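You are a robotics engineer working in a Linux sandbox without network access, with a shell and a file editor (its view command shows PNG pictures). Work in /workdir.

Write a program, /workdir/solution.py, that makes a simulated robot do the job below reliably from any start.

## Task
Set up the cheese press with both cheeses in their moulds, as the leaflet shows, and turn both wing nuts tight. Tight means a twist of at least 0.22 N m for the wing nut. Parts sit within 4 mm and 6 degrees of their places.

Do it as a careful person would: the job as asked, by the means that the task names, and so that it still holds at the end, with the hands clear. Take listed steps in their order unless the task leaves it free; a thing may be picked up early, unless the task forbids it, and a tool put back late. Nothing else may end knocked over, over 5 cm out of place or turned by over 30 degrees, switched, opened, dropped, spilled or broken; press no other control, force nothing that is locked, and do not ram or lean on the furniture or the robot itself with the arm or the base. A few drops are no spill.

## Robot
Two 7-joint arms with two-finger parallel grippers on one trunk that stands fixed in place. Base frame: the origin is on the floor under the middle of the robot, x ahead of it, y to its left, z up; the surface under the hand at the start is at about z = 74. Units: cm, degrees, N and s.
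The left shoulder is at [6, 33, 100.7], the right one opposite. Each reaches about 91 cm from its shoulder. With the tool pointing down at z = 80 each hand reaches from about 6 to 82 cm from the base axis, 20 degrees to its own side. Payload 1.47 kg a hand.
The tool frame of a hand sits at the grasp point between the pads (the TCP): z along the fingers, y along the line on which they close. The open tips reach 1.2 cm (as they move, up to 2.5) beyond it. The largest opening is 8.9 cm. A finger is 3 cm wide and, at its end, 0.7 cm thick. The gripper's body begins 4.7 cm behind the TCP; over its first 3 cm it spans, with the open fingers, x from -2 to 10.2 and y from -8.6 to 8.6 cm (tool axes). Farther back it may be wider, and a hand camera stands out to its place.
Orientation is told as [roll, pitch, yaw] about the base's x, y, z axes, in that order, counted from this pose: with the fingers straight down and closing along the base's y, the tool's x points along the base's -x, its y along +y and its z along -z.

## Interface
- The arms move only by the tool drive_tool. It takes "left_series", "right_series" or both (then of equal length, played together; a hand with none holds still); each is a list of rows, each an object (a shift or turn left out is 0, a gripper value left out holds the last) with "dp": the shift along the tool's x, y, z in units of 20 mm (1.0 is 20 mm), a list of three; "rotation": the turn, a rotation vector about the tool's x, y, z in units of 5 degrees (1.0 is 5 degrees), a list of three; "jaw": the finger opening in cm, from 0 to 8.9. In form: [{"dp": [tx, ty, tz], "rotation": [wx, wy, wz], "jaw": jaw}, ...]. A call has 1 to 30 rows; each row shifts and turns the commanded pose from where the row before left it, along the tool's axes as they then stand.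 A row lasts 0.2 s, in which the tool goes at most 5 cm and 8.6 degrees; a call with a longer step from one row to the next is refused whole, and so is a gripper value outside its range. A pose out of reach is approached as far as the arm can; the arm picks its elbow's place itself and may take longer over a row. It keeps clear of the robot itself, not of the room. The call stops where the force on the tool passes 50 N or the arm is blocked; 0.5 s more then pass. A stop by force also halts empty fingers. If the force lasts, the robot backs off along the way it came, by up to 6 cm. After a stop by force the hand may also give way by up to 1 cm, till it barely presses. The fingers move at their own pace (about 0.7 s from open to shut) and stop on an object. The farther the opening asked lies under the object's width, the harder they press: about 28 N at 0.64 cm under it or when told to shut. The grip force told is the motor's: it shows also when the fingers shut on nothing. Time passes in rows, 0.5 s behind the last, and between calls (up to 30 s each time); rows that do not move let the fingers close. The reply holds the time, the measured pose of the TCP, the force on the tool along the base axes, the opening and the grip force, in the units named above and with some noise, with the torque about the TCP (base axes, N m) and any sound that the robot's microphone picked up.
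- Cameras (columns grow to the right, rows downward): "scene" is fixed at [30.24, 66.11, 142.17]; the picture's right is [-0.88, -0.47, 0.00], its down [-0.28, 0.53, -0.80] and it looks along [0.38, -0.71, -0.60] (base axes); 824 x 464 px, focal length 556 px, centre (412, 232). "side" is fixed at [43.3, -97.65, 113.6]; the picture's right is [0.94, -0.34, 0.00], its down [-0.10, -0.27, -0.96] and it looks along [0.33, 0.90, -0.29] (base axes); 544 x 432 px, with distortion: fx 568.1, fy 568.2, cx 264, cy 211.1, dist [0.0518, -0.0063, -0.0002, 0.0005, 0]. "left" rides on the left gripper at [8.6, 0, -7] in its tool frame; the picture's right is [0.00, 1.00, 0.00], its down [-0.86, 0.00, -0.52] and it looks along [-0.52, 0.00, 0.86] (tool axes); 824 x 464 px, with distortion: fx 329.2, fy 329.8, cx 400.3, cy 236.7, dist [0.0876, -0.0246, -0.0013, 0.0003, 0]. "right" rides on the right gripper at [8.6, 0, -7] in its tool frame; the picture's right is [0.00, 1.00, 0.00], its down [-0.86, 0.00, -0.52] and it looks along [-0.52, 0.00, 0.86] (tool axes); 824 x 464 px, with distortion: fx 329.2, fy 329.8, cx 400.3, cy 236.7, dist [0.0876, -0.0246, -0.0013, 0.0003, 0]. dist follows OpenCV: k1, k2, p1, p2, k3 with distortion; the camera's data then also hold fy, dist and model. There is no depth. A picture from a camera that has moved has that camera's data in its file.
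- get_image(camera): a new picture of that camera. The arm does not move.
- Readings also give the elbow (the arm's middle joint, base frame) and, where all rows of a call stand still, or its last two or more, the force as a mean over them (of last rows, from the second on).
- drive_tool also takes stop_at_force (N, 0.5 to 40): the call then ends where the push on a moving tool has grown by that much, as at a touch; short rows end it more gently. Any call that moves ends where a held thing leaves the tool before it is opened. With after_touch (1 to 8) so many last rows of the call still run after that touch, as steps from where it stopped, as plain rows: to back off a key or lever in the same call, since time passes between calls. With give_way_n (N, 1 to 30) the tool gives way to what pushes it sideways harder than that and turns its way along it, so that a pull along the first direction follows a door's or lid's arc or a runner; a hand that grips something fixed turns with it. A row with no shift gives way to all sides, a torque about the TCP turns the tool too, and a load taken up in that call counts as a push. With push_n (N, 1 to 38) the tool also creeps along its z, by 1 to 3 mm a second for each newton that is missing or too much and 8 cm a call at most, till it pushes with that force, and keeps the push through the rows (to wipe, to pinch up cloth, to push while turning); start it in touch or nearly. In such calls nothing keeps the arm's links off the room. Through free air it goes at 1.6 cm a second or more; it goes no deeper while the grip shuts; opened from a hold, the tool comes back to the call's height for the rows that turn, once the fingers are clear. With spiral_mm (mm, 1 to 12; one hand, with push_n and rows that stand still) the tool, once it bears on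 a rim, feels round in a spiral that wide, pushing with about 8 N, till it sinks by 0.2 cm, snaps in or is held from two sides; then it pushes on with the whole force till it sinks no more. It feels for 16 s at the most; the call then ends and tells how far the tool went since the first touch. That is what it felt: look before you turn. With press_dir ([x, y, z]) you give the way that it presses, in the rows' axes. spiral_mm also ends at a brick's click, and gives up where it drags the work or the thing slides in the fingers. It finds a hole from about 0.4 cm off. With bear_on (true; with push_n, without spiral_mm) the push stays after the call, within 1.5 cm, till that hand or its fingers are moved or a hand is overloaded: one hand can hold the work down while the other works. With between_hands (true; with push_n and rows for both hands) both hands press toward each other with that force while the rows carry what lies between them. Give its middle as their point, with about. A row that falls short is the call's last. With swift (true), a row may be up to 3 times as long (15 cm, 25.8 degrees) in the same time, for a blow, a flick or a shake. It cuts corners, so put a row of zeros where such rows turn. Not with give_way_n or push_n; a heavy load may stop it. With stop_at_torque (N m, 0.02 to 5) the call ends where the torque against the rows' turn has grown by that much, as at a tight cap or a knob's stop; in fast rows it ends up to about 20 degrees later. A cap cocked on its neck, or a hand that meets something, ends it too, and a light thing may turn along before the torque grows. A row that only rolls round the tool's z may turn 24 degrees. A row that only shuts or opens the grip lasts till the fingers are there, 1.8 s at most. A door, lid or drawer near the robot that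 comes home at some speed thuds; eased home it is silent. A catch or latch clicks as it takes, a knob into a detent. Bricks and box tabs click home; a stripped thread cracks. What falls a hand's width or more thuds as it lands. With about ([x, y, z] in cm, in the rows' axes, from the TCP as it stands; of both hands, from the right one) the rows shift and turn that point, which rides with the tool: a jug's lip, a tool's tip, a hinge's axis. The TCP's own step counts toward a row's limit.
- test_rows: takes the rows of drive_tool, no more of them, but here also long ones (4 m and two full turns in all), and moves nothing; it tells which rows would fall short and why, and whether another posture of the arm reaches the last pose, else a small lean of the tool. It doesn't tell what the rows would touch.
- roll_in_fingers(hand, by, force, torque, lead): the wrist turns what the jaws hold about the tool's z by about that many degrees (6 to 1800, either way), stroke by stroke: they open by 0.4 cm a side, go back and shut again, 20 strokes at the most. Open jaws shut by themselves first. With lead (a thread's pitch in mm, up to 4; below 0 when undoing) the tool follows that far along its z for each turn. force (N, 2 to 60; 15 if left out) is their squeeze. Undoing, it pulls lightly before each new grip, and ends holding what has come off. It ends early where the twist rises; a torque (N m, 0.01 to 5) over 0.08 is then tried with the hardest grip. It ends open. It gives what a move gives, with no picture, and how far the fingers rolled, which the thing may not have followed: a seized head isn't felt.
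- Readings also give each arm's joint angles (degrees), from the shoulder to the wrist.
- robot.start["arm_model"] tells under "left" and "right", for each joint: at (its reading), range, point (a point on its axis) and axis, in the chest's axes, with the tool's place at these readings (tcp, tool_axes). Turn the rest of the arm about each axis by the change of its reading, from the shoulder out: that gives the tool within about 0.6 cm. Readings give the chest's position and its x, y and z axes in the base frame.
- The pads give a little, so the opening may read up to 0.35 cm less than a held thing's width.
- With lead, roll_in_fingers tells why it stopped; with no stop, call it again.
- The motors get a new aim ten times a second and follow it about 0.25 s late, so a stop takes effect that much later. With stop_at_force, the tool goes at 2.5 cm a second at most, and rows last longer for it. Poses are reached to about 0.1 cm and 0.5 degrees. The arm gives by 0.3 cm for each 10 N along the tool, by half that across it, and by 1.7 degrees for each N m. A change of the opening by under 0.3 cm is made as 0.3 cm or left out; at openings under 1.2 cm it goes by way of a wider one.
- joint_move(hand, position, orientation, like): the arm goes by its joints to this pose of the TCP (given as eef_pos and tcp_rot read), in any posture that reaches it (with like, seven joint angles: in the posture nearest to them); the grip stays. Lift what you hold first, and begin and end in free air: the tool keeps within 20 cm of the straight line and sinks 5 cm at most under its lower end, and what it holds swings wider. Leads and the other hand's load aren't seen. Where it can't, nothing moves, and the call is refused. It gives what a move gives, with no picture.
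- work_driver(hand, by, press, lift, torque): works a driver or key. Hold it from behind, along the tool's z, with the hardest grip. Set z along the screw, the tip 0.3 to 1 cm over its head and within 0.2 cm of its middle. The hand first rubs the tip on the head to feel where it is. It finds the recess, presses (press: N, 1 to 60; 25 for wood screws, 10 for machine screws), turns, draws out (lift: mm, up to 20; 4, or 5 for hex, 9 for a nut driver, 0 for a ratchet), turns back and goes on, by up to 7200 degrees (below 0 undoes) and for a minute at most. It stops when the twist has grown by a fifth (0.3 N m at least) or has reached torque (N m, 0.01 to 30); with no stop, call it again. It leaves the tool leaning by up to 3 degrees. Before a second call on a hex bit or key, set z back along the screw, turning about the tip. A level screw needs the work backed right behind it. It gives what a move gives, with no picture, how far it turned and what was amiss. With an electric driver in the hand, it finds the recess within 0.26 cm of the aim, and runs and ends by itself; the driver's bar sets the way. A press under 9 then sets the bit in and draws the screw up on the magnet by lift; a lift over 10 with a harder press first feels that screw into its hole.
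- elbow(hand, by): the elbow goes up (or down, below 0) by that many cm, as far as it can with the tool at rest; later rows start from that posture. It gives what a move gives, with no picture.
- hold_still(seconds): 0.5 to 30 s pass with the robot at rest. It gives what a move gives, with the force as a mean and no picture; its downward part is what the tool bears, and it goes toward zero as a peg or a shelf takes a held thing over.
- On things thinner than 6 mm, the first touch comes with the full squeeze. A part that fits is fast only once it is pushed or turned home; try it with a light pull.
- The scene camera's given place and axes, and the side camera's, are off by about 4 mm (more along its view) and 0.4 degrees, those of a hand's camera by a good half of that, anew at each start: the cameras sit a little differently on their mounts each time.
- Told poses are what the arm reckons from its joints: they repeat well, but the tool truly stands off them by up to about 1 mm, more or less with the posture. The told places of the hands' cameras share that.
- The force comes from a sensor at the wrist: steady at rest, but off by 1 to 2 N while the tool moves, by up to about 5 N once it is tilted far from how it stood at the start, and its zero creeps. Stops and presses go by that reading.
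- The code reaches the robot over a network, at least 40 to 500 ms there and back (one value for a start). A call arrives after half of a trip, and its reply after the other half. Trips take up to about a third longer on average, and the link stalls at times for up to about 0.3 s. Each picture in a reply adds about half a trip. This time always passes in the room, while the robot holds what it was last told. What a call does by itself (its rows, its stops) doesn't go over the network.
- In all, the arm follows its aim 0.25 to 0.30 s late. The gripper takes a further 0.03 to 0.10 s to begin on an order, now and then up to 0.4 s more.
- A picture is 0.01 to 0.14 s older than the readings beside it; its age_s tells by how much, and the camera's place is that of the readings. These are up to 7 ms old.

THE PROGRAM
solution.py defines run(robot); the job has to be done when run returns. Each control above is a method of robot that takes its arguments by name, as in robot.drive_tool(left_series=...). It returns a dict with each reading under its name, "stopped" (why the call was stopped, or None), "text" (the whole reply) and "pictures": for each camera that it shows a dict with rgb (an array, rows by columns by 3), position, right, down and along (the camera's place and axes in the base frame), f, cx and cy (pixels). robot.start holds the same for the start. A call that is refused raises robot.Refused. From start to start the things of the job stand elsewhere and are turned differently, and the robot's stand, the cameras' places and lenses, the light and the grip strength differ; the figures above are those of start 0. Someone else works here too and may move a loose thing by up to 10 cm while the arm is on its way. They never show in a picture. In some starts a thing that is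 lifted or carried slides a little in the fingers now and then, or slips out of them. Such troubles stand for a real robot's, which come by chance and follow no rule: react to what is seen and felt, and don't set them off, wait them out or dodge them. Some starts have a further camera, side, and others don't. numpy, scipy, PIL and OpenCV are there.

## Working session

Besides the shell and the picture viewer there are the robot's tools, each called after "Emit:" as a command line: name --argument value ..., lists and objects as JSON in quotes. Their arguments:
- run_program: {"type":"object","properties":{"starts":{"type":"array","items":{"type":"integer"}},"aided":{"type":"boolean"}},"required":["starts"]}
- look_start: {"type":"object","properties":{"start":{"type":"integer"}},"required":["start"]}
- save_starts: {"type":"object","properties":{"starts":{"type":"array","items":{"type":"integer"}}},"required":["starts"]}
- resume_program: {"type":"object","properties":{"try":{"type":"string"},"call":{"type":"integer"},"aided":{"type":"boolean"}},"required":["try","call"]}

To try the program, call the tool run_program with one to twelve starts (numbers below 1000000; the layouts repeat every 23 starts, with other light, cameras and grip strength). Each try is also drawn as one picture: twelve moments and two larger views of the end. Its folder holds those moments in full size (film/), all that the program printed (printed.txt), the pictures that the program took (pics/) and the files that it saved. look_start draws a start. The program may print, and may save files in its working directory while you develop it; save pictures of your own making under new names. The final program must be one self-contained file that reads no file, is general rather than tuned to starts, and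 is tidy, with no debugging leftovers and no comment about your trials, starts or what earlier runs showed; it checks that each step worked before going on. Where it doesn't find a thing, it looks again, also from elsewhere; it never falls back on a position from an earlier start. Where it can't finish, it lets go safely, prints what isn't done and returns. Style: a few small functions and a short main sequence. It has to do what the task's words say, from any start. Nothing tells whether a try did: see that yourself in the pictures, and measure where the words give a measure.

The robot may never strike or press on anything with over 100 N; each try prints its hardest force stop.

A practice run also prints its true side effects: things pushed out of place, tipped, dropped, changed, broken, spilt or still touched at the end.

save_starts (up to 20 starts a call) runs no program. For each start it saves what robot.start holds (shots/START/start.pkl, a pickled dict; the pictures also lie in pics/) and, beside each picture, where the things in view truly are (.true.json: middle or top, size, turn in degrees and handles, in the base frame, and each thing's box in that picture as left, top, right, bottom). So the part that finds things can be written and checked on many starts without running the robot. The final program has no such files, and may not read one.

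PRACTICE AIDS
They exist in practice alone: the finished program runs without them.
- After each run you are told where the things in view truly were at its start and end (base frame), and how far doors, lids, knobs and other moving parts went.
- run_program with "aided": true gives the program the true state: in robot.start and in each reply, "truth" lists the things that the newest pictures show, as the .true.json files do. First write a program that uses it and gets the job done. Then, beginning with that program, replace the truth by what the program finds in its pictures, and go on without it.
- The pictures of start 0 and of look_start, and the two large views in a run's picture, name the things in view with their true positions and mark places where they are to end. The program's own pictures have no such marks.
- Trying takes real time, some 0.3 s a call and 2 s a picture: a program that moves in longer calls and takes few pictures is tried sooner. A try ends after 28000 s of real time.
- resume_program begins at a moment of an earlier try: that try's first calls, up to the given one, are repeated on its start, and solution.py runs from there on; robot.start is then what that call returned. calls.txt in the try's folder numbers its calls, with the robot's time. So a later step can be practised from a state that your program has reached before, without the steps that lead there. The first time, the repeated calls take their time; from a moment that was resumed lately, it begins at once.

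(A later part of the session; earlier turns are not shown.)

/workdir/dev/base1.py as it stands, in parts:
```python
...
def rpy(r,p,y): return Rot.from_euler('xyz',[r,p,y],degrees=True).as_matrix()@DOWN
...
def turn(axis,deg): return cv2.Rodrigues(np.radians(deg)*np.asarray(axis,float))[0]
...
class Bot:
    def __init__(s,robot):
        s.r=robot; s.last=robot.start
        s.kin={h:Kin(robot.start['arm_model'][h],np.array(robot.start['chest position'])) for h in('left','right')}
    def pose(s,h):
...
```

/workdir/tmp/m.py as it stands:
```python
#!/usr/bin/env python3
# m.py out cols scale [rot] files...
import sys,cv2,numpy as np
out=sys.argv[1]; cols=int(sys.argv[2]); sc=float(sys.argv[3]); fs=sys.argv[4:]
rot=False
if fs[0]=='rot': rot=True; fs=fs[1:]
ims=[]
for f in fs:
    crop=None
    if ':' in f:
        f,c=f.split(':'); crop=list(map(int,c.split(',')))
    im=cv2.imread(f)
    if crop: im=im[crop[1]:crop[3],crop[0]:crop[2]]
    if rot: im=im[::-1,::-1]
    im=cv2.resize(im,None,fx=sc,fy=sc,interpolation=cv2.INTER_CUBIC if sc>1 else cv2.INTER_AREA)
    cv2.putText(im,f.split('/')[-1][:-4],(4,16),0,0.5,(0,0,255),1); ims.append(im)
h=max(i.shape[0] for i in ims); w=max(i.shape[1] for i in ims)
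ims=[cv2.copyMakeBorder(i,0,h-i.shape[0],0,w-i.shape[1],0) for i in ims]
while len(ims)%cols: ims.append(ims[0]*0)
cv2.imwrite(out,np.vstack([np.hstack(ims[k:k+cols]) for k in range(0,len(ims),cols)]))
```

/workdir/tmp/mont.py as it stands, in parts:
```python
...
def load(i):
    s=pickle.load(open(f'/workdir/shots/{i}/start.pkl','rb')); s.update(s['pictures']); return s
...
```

View /workdir/tmp/a.png

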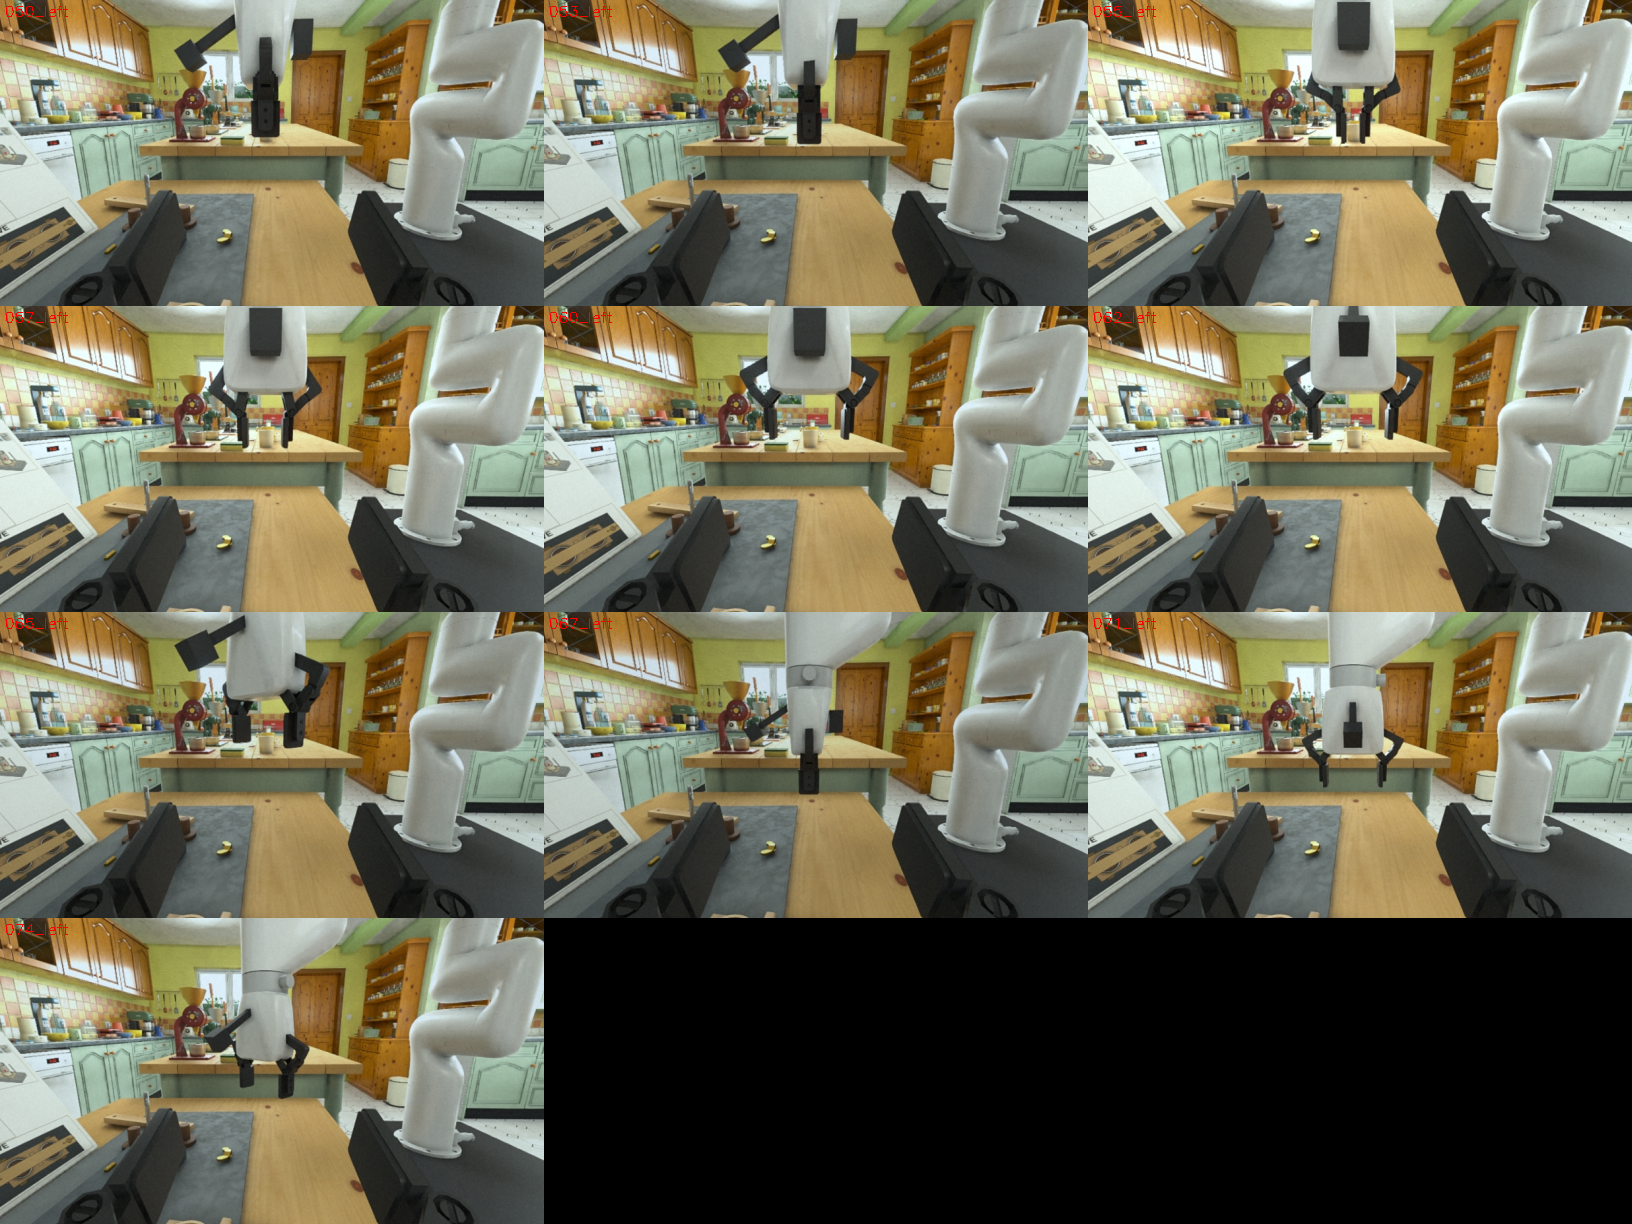

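```bash
cd /workdir; cat > tmp/cam.py <<'E'
import sys; sys.path.insert(0,'/workdir/dev')
from base1 import *
def proj(p,Pw):
    Rc=np.array([p['right'],p['down'],p['along']]); q=(np.asarray(Pw)-p['position'])@Rc.T
    x=q[...,0]/q[...,2]; y=q[...,1]/q[...,2]; r2=x*x+y*y
    k1,k2,p1,p2,k3=p.get('dist',np.zeros(5)); g=1+k1*r2+k2*r2*r2
    xd=x*g+2*p1*x*y+p2*(r2+2*x*x); yd=y*g+p1*(r2+2*y*y)+2*p2*x*y
    return np.stack([p['f']*xd+p['cx'],p.get('fy',p['f'])*yd+p['cy']],-1)
def rect(p,o,u,v,ur,vr,s=30,grid=True):
    a=np.arange(ur[0],ur[1],1/s); b=np.arange(vr[0],vr[1],1/s); A,B=np.meshgrid(a,b)
    uv=proj(p,o+A[...,None]*u+B[...,None]*v).astype(np.float32)
    im=cv2.remap(p['rgb'][:,:,::-1].copy(),uv[...,0],uv[...,1],cv2.INTER_CUBIC)
    if grid:
        ov=im.copy()
        for i in range(int(np.ceil(ur[0])),int(ur[1])+1):
            x=int(round((i-ur[0])*s)); cv2.line(ov,(x,0),(x,2000),(0,255,255) if i%5==0 else (255,100,0),1); cv2.putText(im,str(i),(x+2,12),0,.35,(0,0,255))
        for i in range(int(np.ceil(vr[0])),int(vr[1])+1):
            x=int(round((i-vr[0])*s)); cv2.line(ov,(0,x),(2000,x),(0,255,255) if i%5==0 else (255,100,0),1); cv2.putText(im,str(i),(2,x-2),0,.35,(0,0,255))
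        im=cv2.addWeighted(im,.7,ov,.3,0)
    return im
E
cat > tmp/t2.py <<'E'
from cam import *
L=[l for l in pickle.load(open('runs/005_start0/log.pkl','rb')) if l[0]=='grip' and l[1]=='left']
ims=[]
for i,ax in ((1,0),(2,1),(3,1),(4,1),(7,0),(8,1)):
    _,_,p,r=L[i]; p=dict(p); p['rgb']=(255*(p['rgb']/255.)**0.6).astype(np.uint8); R=rpy(*r['right_tcp_rot']); o=np.array(r['right_eef_pos'])
    ims.append(rect(p,o,R[:,ax],-(-R[:,2]),(-11,11),(-17,4),25))
cv2.imwrite('tmp/a.png',np.vstack([np.hstack(ims[:3]),np.hstack(ims[3:])]))
E
python3 tmp/t2.py
```

```text
(no output)
```

View /workdir/tmp/a.png

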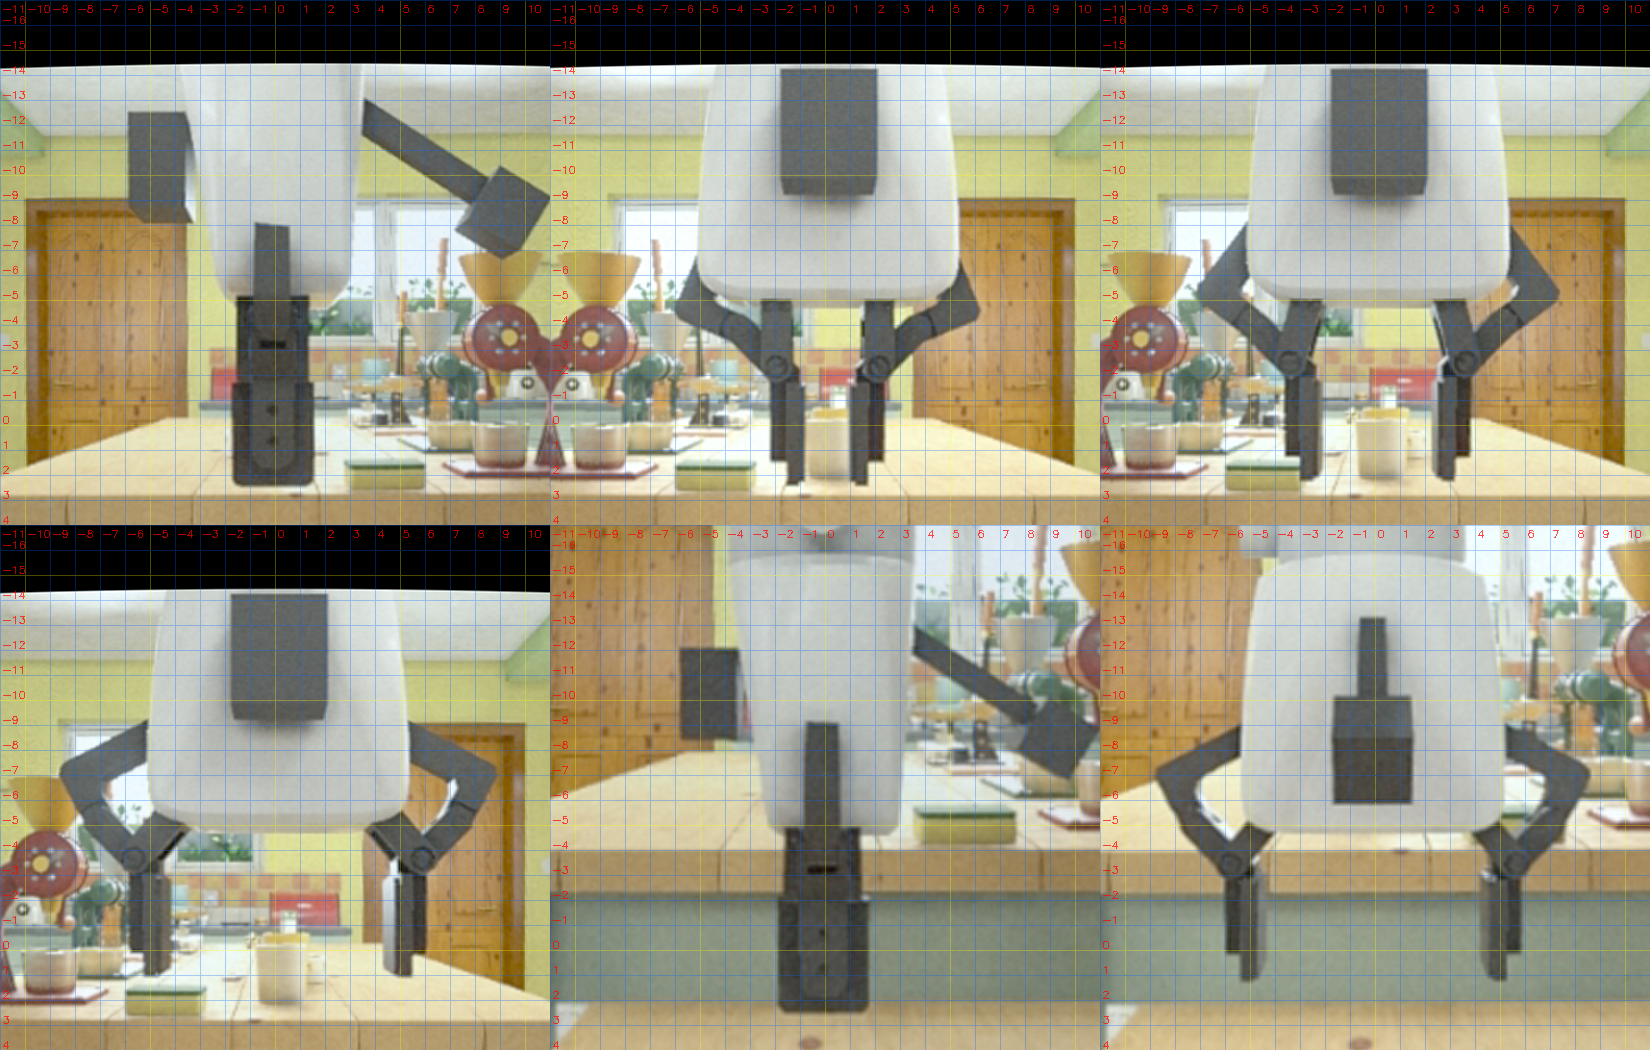

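```bash
cd /workdir; cat > tmp/ba.py <<'E'
from cam import *
from scipy.optimize import least_squares
import itertools
def rays(p,uv):
    K=np.array([[p['f'],0,p['cx']],[0,p['fy'],p['cy']],[0,0,1]])
    n=cv2.undistortPointsIter(np.asarray(uv,float).reshape(-1,1,2),K,np.array(p['dist']),None,None,(3,30,1e-8)).reshape(-1,2) if hasattr(cv2,'undistortPointsIter') else cv2.undistortPoints(np.asarray(uv,float).reshape(-1,1,2),K,np.array(p['dist'])).reshape(-1,2)
    return np.c_[n,np.ones(len(n))]
def frame(p,x):
    Rc=np.array([p['right'],p['down'],p['along']]).T
    return p['position']+Rc@x[:3], Rc@turn(x[3:6],1)
def corr(p,x):
    q=dict(p); c,R=frame(p,x); q['position']=c; q['right'],q['down'],q['along']=R.T; return q
def matches(P):
    sift=cv2.SIFT_create(3000,contrastThreshold=0.01,enable_precise_upscale=True); F=[]
    for p in P:
        k,d=sift.detectAndCompute(cv2.cvtColor(p['rgb'],cv2.COLOR_RGB2GRAY),None); F.append((rays(p,[a.pt for a in k]),d))
    M=[]
    for i,j in itertools.combinations(range(len(P)),2):
        m=[a for a,b in cv2.BFMatcher().knnMatch(F[i][1],F[j][1],k=2) if a.distance<.75*b.distance]
        if len(m)>8: M.append((i,j,F[i][0][[a.queryIdx for a in m]],F[j][0][[a.trainIdx for a in m]]))
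    return M
def res(P,M,xs):
    out=[];pts=[]
    for i,j,a,b in M:
        c1,R1=frame(P[i],xs[i]); c2,R2=frame(P[j],xs[j]); u=a@R1.T; v=b@R2.T
        n=np.cross(u,v); nn=np.linalg.norm(n,axis=1); t=c2-c1
        s1=(np.cross(t,v)*n).sum(1)/nn**2; s2=(np.cross(t,u)*n).sum(1)/nn**2
        out.append(n@t/nn/np.hypot(s1,s2)*329); pts.append(np.c_[c1+u*s1[:,None],s1,s2,nn])
    return out,pts
if __name__=='__main__':
  import json
  out={}
  for run,h in (('004','right'),('005','left')):
    L=[l for l in pickle.load(open(f'runs/{run}_start0/log.pkl','rb')) if l[1]==h and l[0][:4] not in('grip','fing')]
    P=[l[2] for l in L]; M=matches(P); x=np.zeros(6)
    r,pts=res(P,M,[x]*len(P)); M2=[]
    for (i,j,a,b),rr,q in zip(M,r,pts):
        k=(abs(rr)<10)&(q[:,3]>12)&(q[:,4]>12)&(q[:,2]>73)&(q[:,2]<102)&(q[:,5]>.1)&(q[:,3]<60)
        if k.sum()>5: M2.append((i,j,a[k],b[k]))
    M=M2; print(len(P),len(M),sum(len(m[2]) for m in M))
    f=lambda x: np.concatenate(res(P,M,[x]*len(P))[0])
    s=least_squares(f,x,loss='soft_l1',f_scale=.3); s=least_squares(f,s.x,loss='cauchy',f_scale=.3)
    print(h,s.x.round(3),np.median(abs(f(x))),np.median(abs(f(s.x))))
    q=np.vstack(res(P,M,[s.x]*len(P))[1]); hist=np.histogram(q[:,2],np.arange(73,81,.1)); print([(round(b,1),int(a)) for a,b in zip(*hist) if a>15])
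    n=len(P)
    g=lambda y: np.r_[np.concatenate(res(P,M,y[6:].reshape(n,6)+y[:6])[0]),y[6:]*np.tile([10,10,10,5,5,5],n)]
    s2=least_squares(g,np.r_[s.x,np.zeros(6*n)],loss='cauchy',f_scale=.3,max_nfev=15); print(s2.x[:6].round(3),np.median(abs(s2.fun[:-6*n]))); print(s2.x[6:].reshape(n,6).std(0).round(3))
    out[h]=[(l[0],corr(p,s2.x[:6]+y)) for l,p,y in zip(L,P,s2.x[6:].reshape(n,6))]
  pickle.dump(out,open('tmp/cal0.pkl','wb'))
E
time python3 tmp/ba.py; python3 -c "import cv2,scipy,numpy; print(cv2.__version__,scipy.__version__,numpy.__version__)"
```

```text
18 93 2930
right [ 0.095 -0.153 -0.151 -0.596 -0.118  0.075] 0.9649725712663757 0.6130760277417653
[(np.float64(73.9), 16), (np.float64(74.6), 19), (np.float64(74.8), 16), (np.float64(74.9), 21), (np.float64(75.0), 22), (np.float64(75.3), 16), (np.float64(75.4), 24), (np.float64(75.5), 31), (np.float64(75.6), 30), (np.float64(75.7), 43), (np.float64(75.8), 57), (np.float64(75.9), 57), (np.float64(76.0), 73), (np.float64(76.1), 80), (np.float64(76.2), 79), (np.float64(76.3), 60), (np.float64(76.4), 57), (np.float64(76.5), 56), (np.float64(76.6), 61), (np.float64(76.7), 42), (np.float64(76.8), 29), (np.float64(76.9), 24), (np.float64(77.0), 22), (np.float64(77.1), 30), (np.float64(77.2), 22), (np.float64(77.3), 30), (np.float64(77.4), 34), (np.float64(77.5), 38), (np.float64(77.6), 69), (np.float64(77.7), 57), (np.float64(77.8), 51), (np.float64(77.9), 69), (np.float64(78.0), 62), (np.float64(78.1), 68), (np.float64(78.2), 58), (np.float64(78.3), 61), (np.float64(78.4), 51), (np.float64(78.5), 49), (np.float64(78.6), 56), (np.float64(78.7), 37), (np.float64(78.8), 33), (np.float64(78.9), 21), (np.float64(79.0), 34), (np.float64(79.1), 27), (np.float64(79.2), 38), (np.float64(79.3), 29), (np.float64(79.4), 20),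 (np.float64(79.5), 18), (np.float64(79.6), 23), (np.float64(79.9), 22), (np.float64(80.0), 19)]
[ 0.136  0.026 -0.125 -0.119 -0.103  0.018] 0.29534107431746415
[0.011 0.028 0.042 0.096 0.046 0.046]
17 53 832
left [-0.148  0.205 -0.069 -0.125  0.134 -0.147] 1.9840120101476542 0.7020480771200901
[(np.float64(73.8), 16), (np.float64(74.7), 16), (np.float64(75.0), 16), (np.float64(75.1), 17), (np.float64(75.5), 17), (np.float64(75.6), 16), (np.float64(75.7), 17), (np.float64(75.8), 36), (np.float64(75.9), 44), (np.float64(76.0), 38), (np.float64(76.1), 17), (np.float64(76.2), 21), (np.float64(77.0), 16), (np.float64(77.7), 17), (np.float64(77.8), 17), (np.float64(77.9), 18), (np.float64(78.1), 16), (np.float64(78.2), 18)]
[-0.088  0.194 -0.088 -0.177  0.023 -0.182] 0.5407625645310232
[0.032 0.042 0.042 0.018 0.07  0.023]
4.12.0 1.16.1 2.3.5
real	0m32.020s
user	0m39.138s
sys	0m0.700s
```

```bash
cd /workdir; cat > tmp/t3.py <<'E'
from cam import *
C=pickle.load(open('tmp/cal0.pkl','rb'))
for h in C: print(h,[(i,t) for i,(t,p) in enumerate(C[h])])
Rr=[p for t,p in C['right']]; Ll=[p for t,p in C['left']]
def ax(y): return turn(Z,y)@X, -(turn(Z,y)@Y)
u,v=ax(87); a=rect(Rr[0],np.array([67.9,-11.1,77.6]),u,v,(-15,15),(-7,7),28)
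u,v=ax(-9); b=rect(Rr[14],np.array([50.1,-3.7,75.9]),u,v,(-10,10),(-4.6,4.6),42)
u,v=ax(-17); c=rect(Rr[9],np.array([77.5,-41,76.5]),u,v,(-15,15),(-3,3),28)
u,v=ax(-9); d=rect(Ll[16],np.array([50.1,-3.7,75.9]),u,v,(-10,10),(-4.6,4.6),42)
u,v=ax(-9); e=rect(Ll[13],np.array([50.1,-3.7,75.9]),u,v,(-10,10),(-4.6,4.6),42)
f=rect(Rr[8],np.array([67.3,-22.8,77.6]),-Y,-Z,(-5,5),(-13.5,1),28); f=cv2.resize(f,None,fx=1,fy=1)
def pad(i,w=840): return cv2.copyMakeBorder(i,0,0,0,w-i.shape[1],0)
l=np.vstack([pad(a),pad(c),pad(f)]); r=np.vstack([pad(b),pad(d),pad(e)])
h=max(len(l),len(r)); P=lambda i: cv2.copyMakeBorder(i,0,h-len(i),0,0,0)
cv2.imwrite('tmp/a.png',np.hstack([P(l),P(r)]))
E
python3 tmp/t3.py; P=runs/005_start0/pics; python3 tmp/m.py tmp/b.png 4 1.7 $(for n in 005 010 015 017 020 022 025 027 029 032 035 037; do echo $P/${n}_left.png:280,140,520,340; done)
```

```text
right [(0, 'bed'), (1, 'bed'), (2, 'bed'), (3, 'bed'), (4, 'bed'), (5, 'bed'), (6, 'bed'), (7, 'fol'), (8, 'fol'), (9, 'bar'), (10, 'nut'), (11, 'nut'), (12, 'nut'), (13, 'nut'), (14, 'drain'), (15, 'drain'), (16, 'drain'), (17, 'drain')]
left [(0, 'mould'), (1, 'mould'), (2, 'mould'), (3, 'mould'), (4, 'mould'), (5, 'cheese'), (6, 'cheese'), (7, 'cheese'), (8, 'nut2'), (9, 'nut2'), (10, 'nut2'), (11, 'nut2'), (12, 'nut2'), (13, 'drain'), (14, 'drain'), (15, 'drain'), (16, 'drain')]
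```

View /workdir/tmp/a.png

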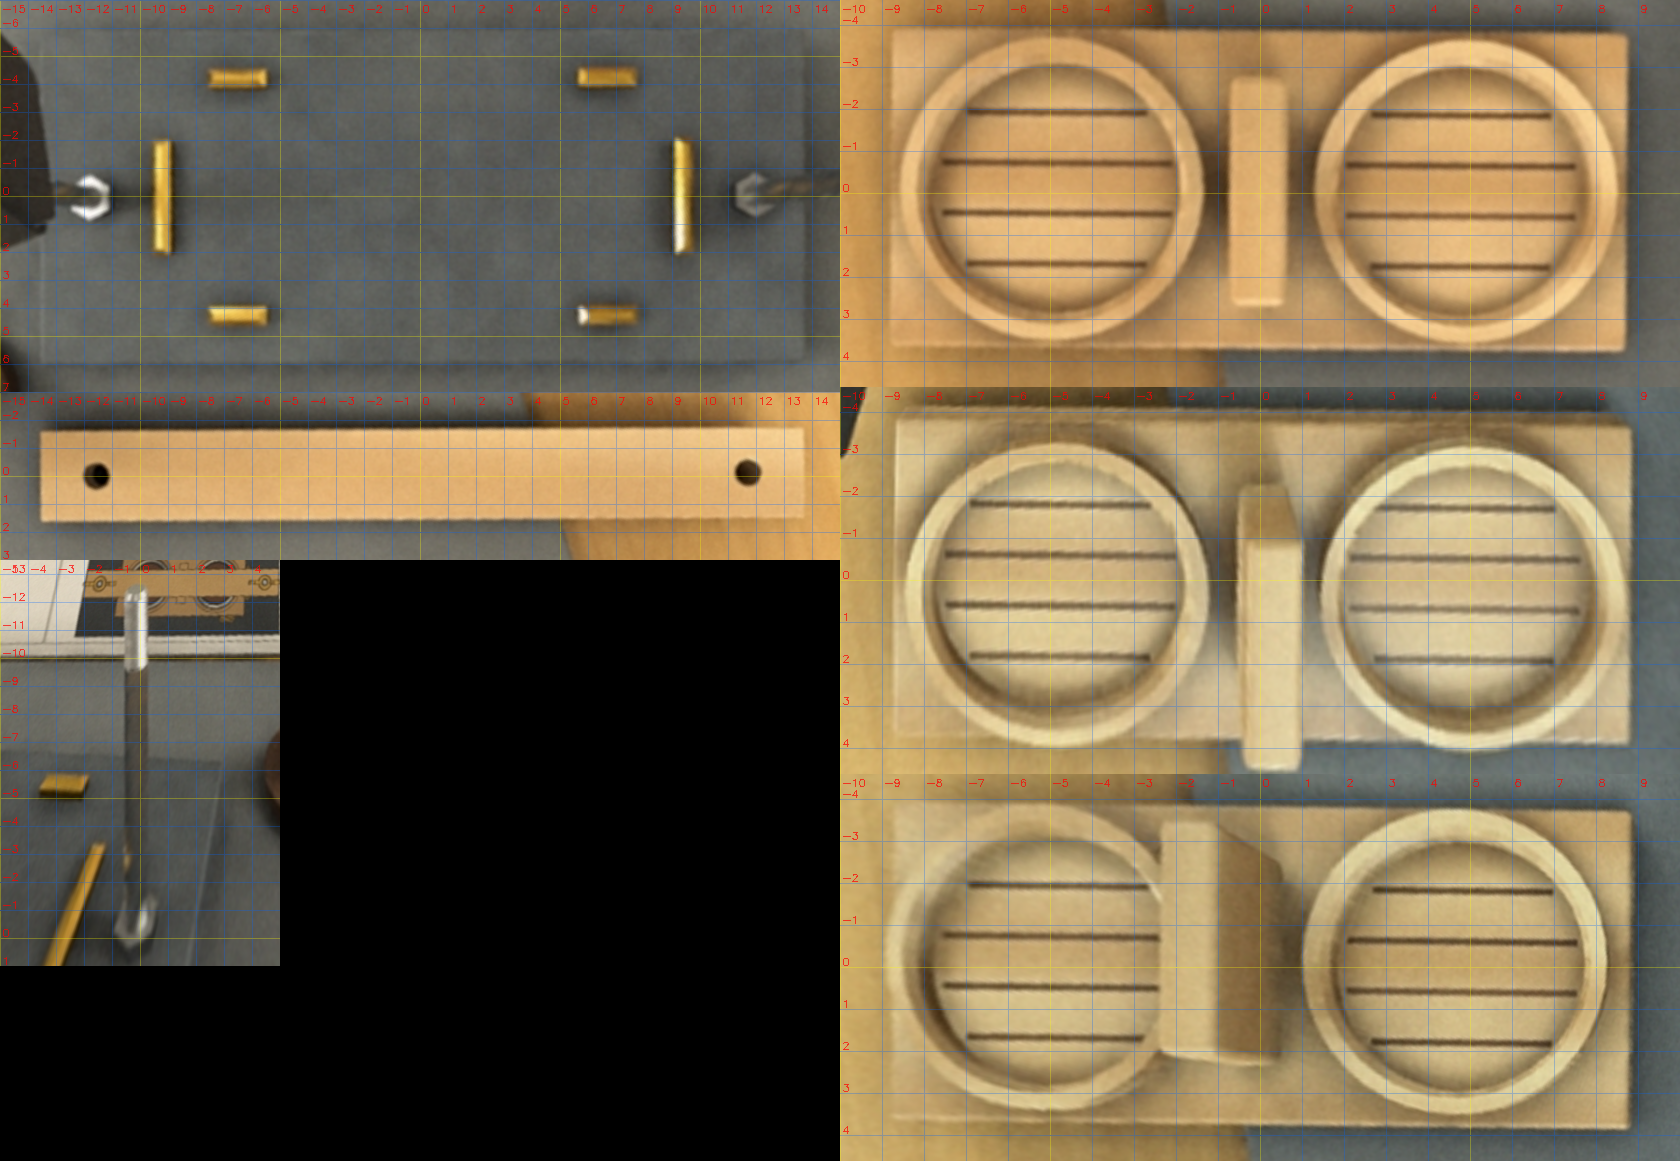

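View /workdir/tmp/b.png

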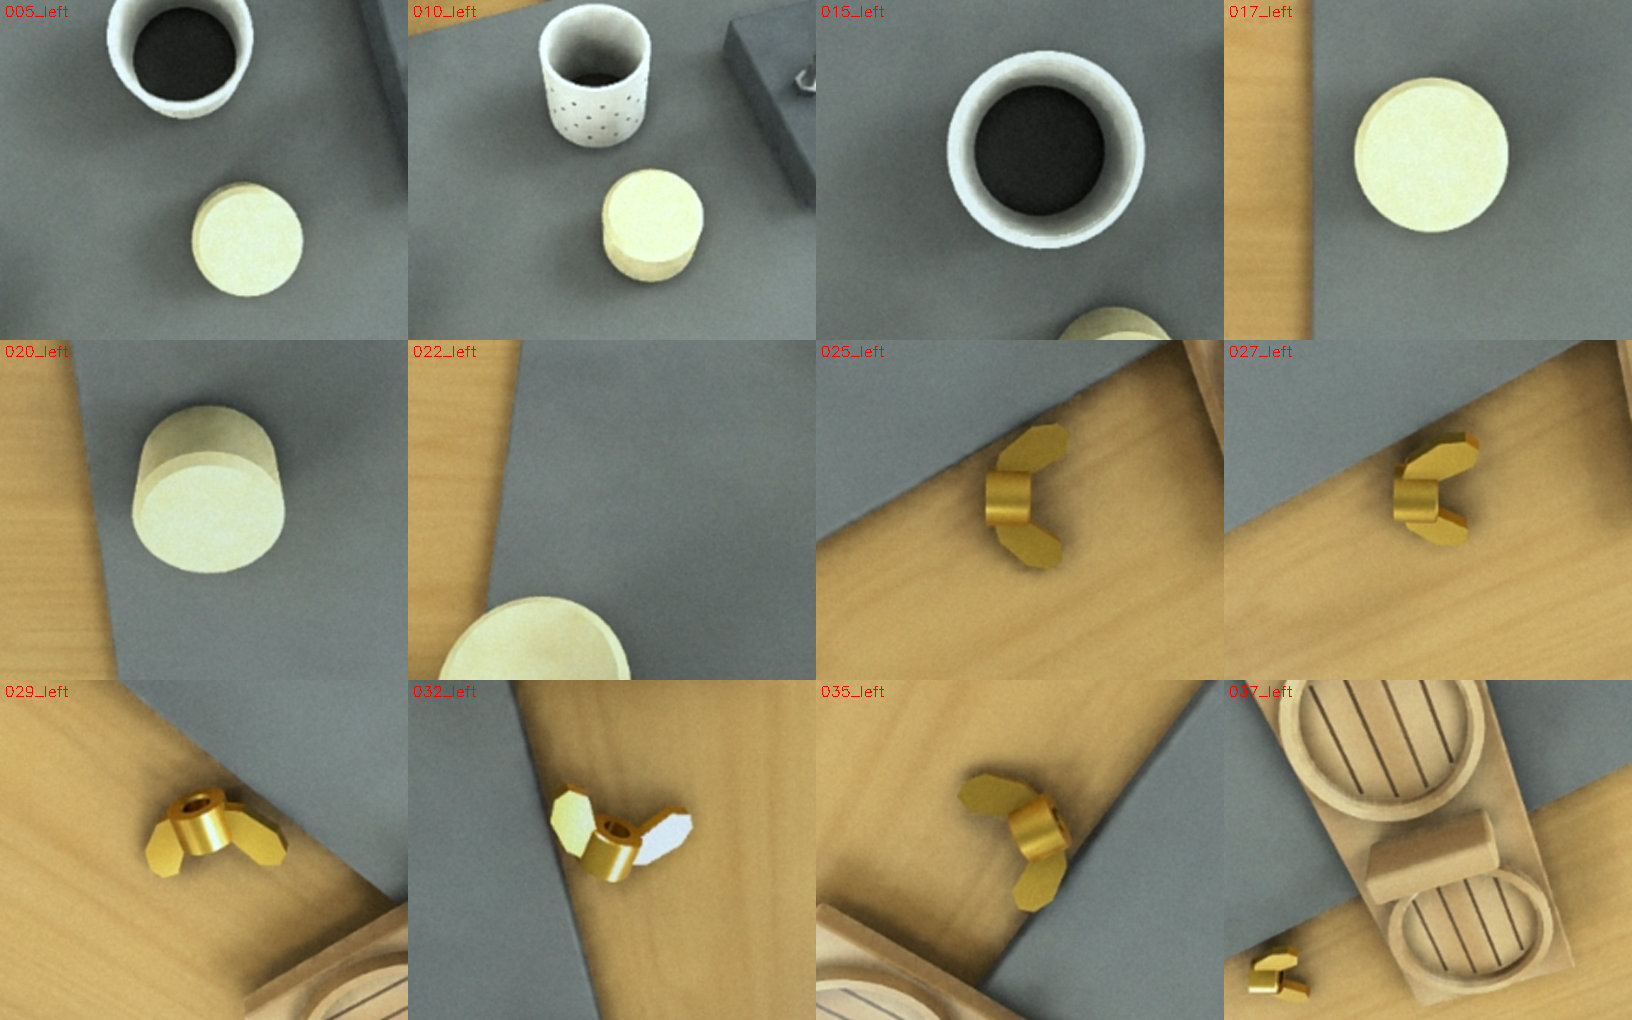

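```bash
cd /workdir; cat > tmp/t4.py <<'E'
from cam import *
C=pickle.load(open('tmp/cal0.pkl','rb'))
Rr=[p for t,p in C['right']]; Ll=[p for t,p in C['left']]
def ax(y): return turn(Z,y)@X, -(turn(Z,y)@Y)
u,v=ax(-31+90)
ims=[rect(Ll[i],np.array([46.5,6.9,75.1]),u,v,(-3,3),(-2,2),90) for i in (8,10,12)]
u,v=ax(83)
ims+=[rect(Rr[i],np.array([53.2,-24.6,76.0]),u,v,(-3,3),(-2,2),90) for i in (11,13)]
ims+=[rect(Rr[7],np.array([67.3,-22.7,90]),-X,-Z,(-3,3),(-1,3),90)]
ims+=[rect(Rr[8],np.array([63.8,-30.8,77.3]),-Y,-Z,(-4,4),(-3,2.33),67.5)[:360,:540]]
ims+=[rect(Rr[7],np.array([63.8,-30.8,76.]),-Y,-X,(-4,4),(-2.67,2.67),67.5)[:360,:540]]
ims+=[rect(Rr[13],np.array([63.8,-30.8,77.3]),-Y,-Z,(-4,4),(-1,4.34),67.5)[:360,:540]]
ims=[cv2.resize(i,(540,360)) for i in ims]
cv2.imwrite('tmp/a.png',np.vstack([np.hstack(ims[k:k+3]) for k in(0,3,6)]))
E
python3 tmp/t4.py
```

```text
(no output)
```

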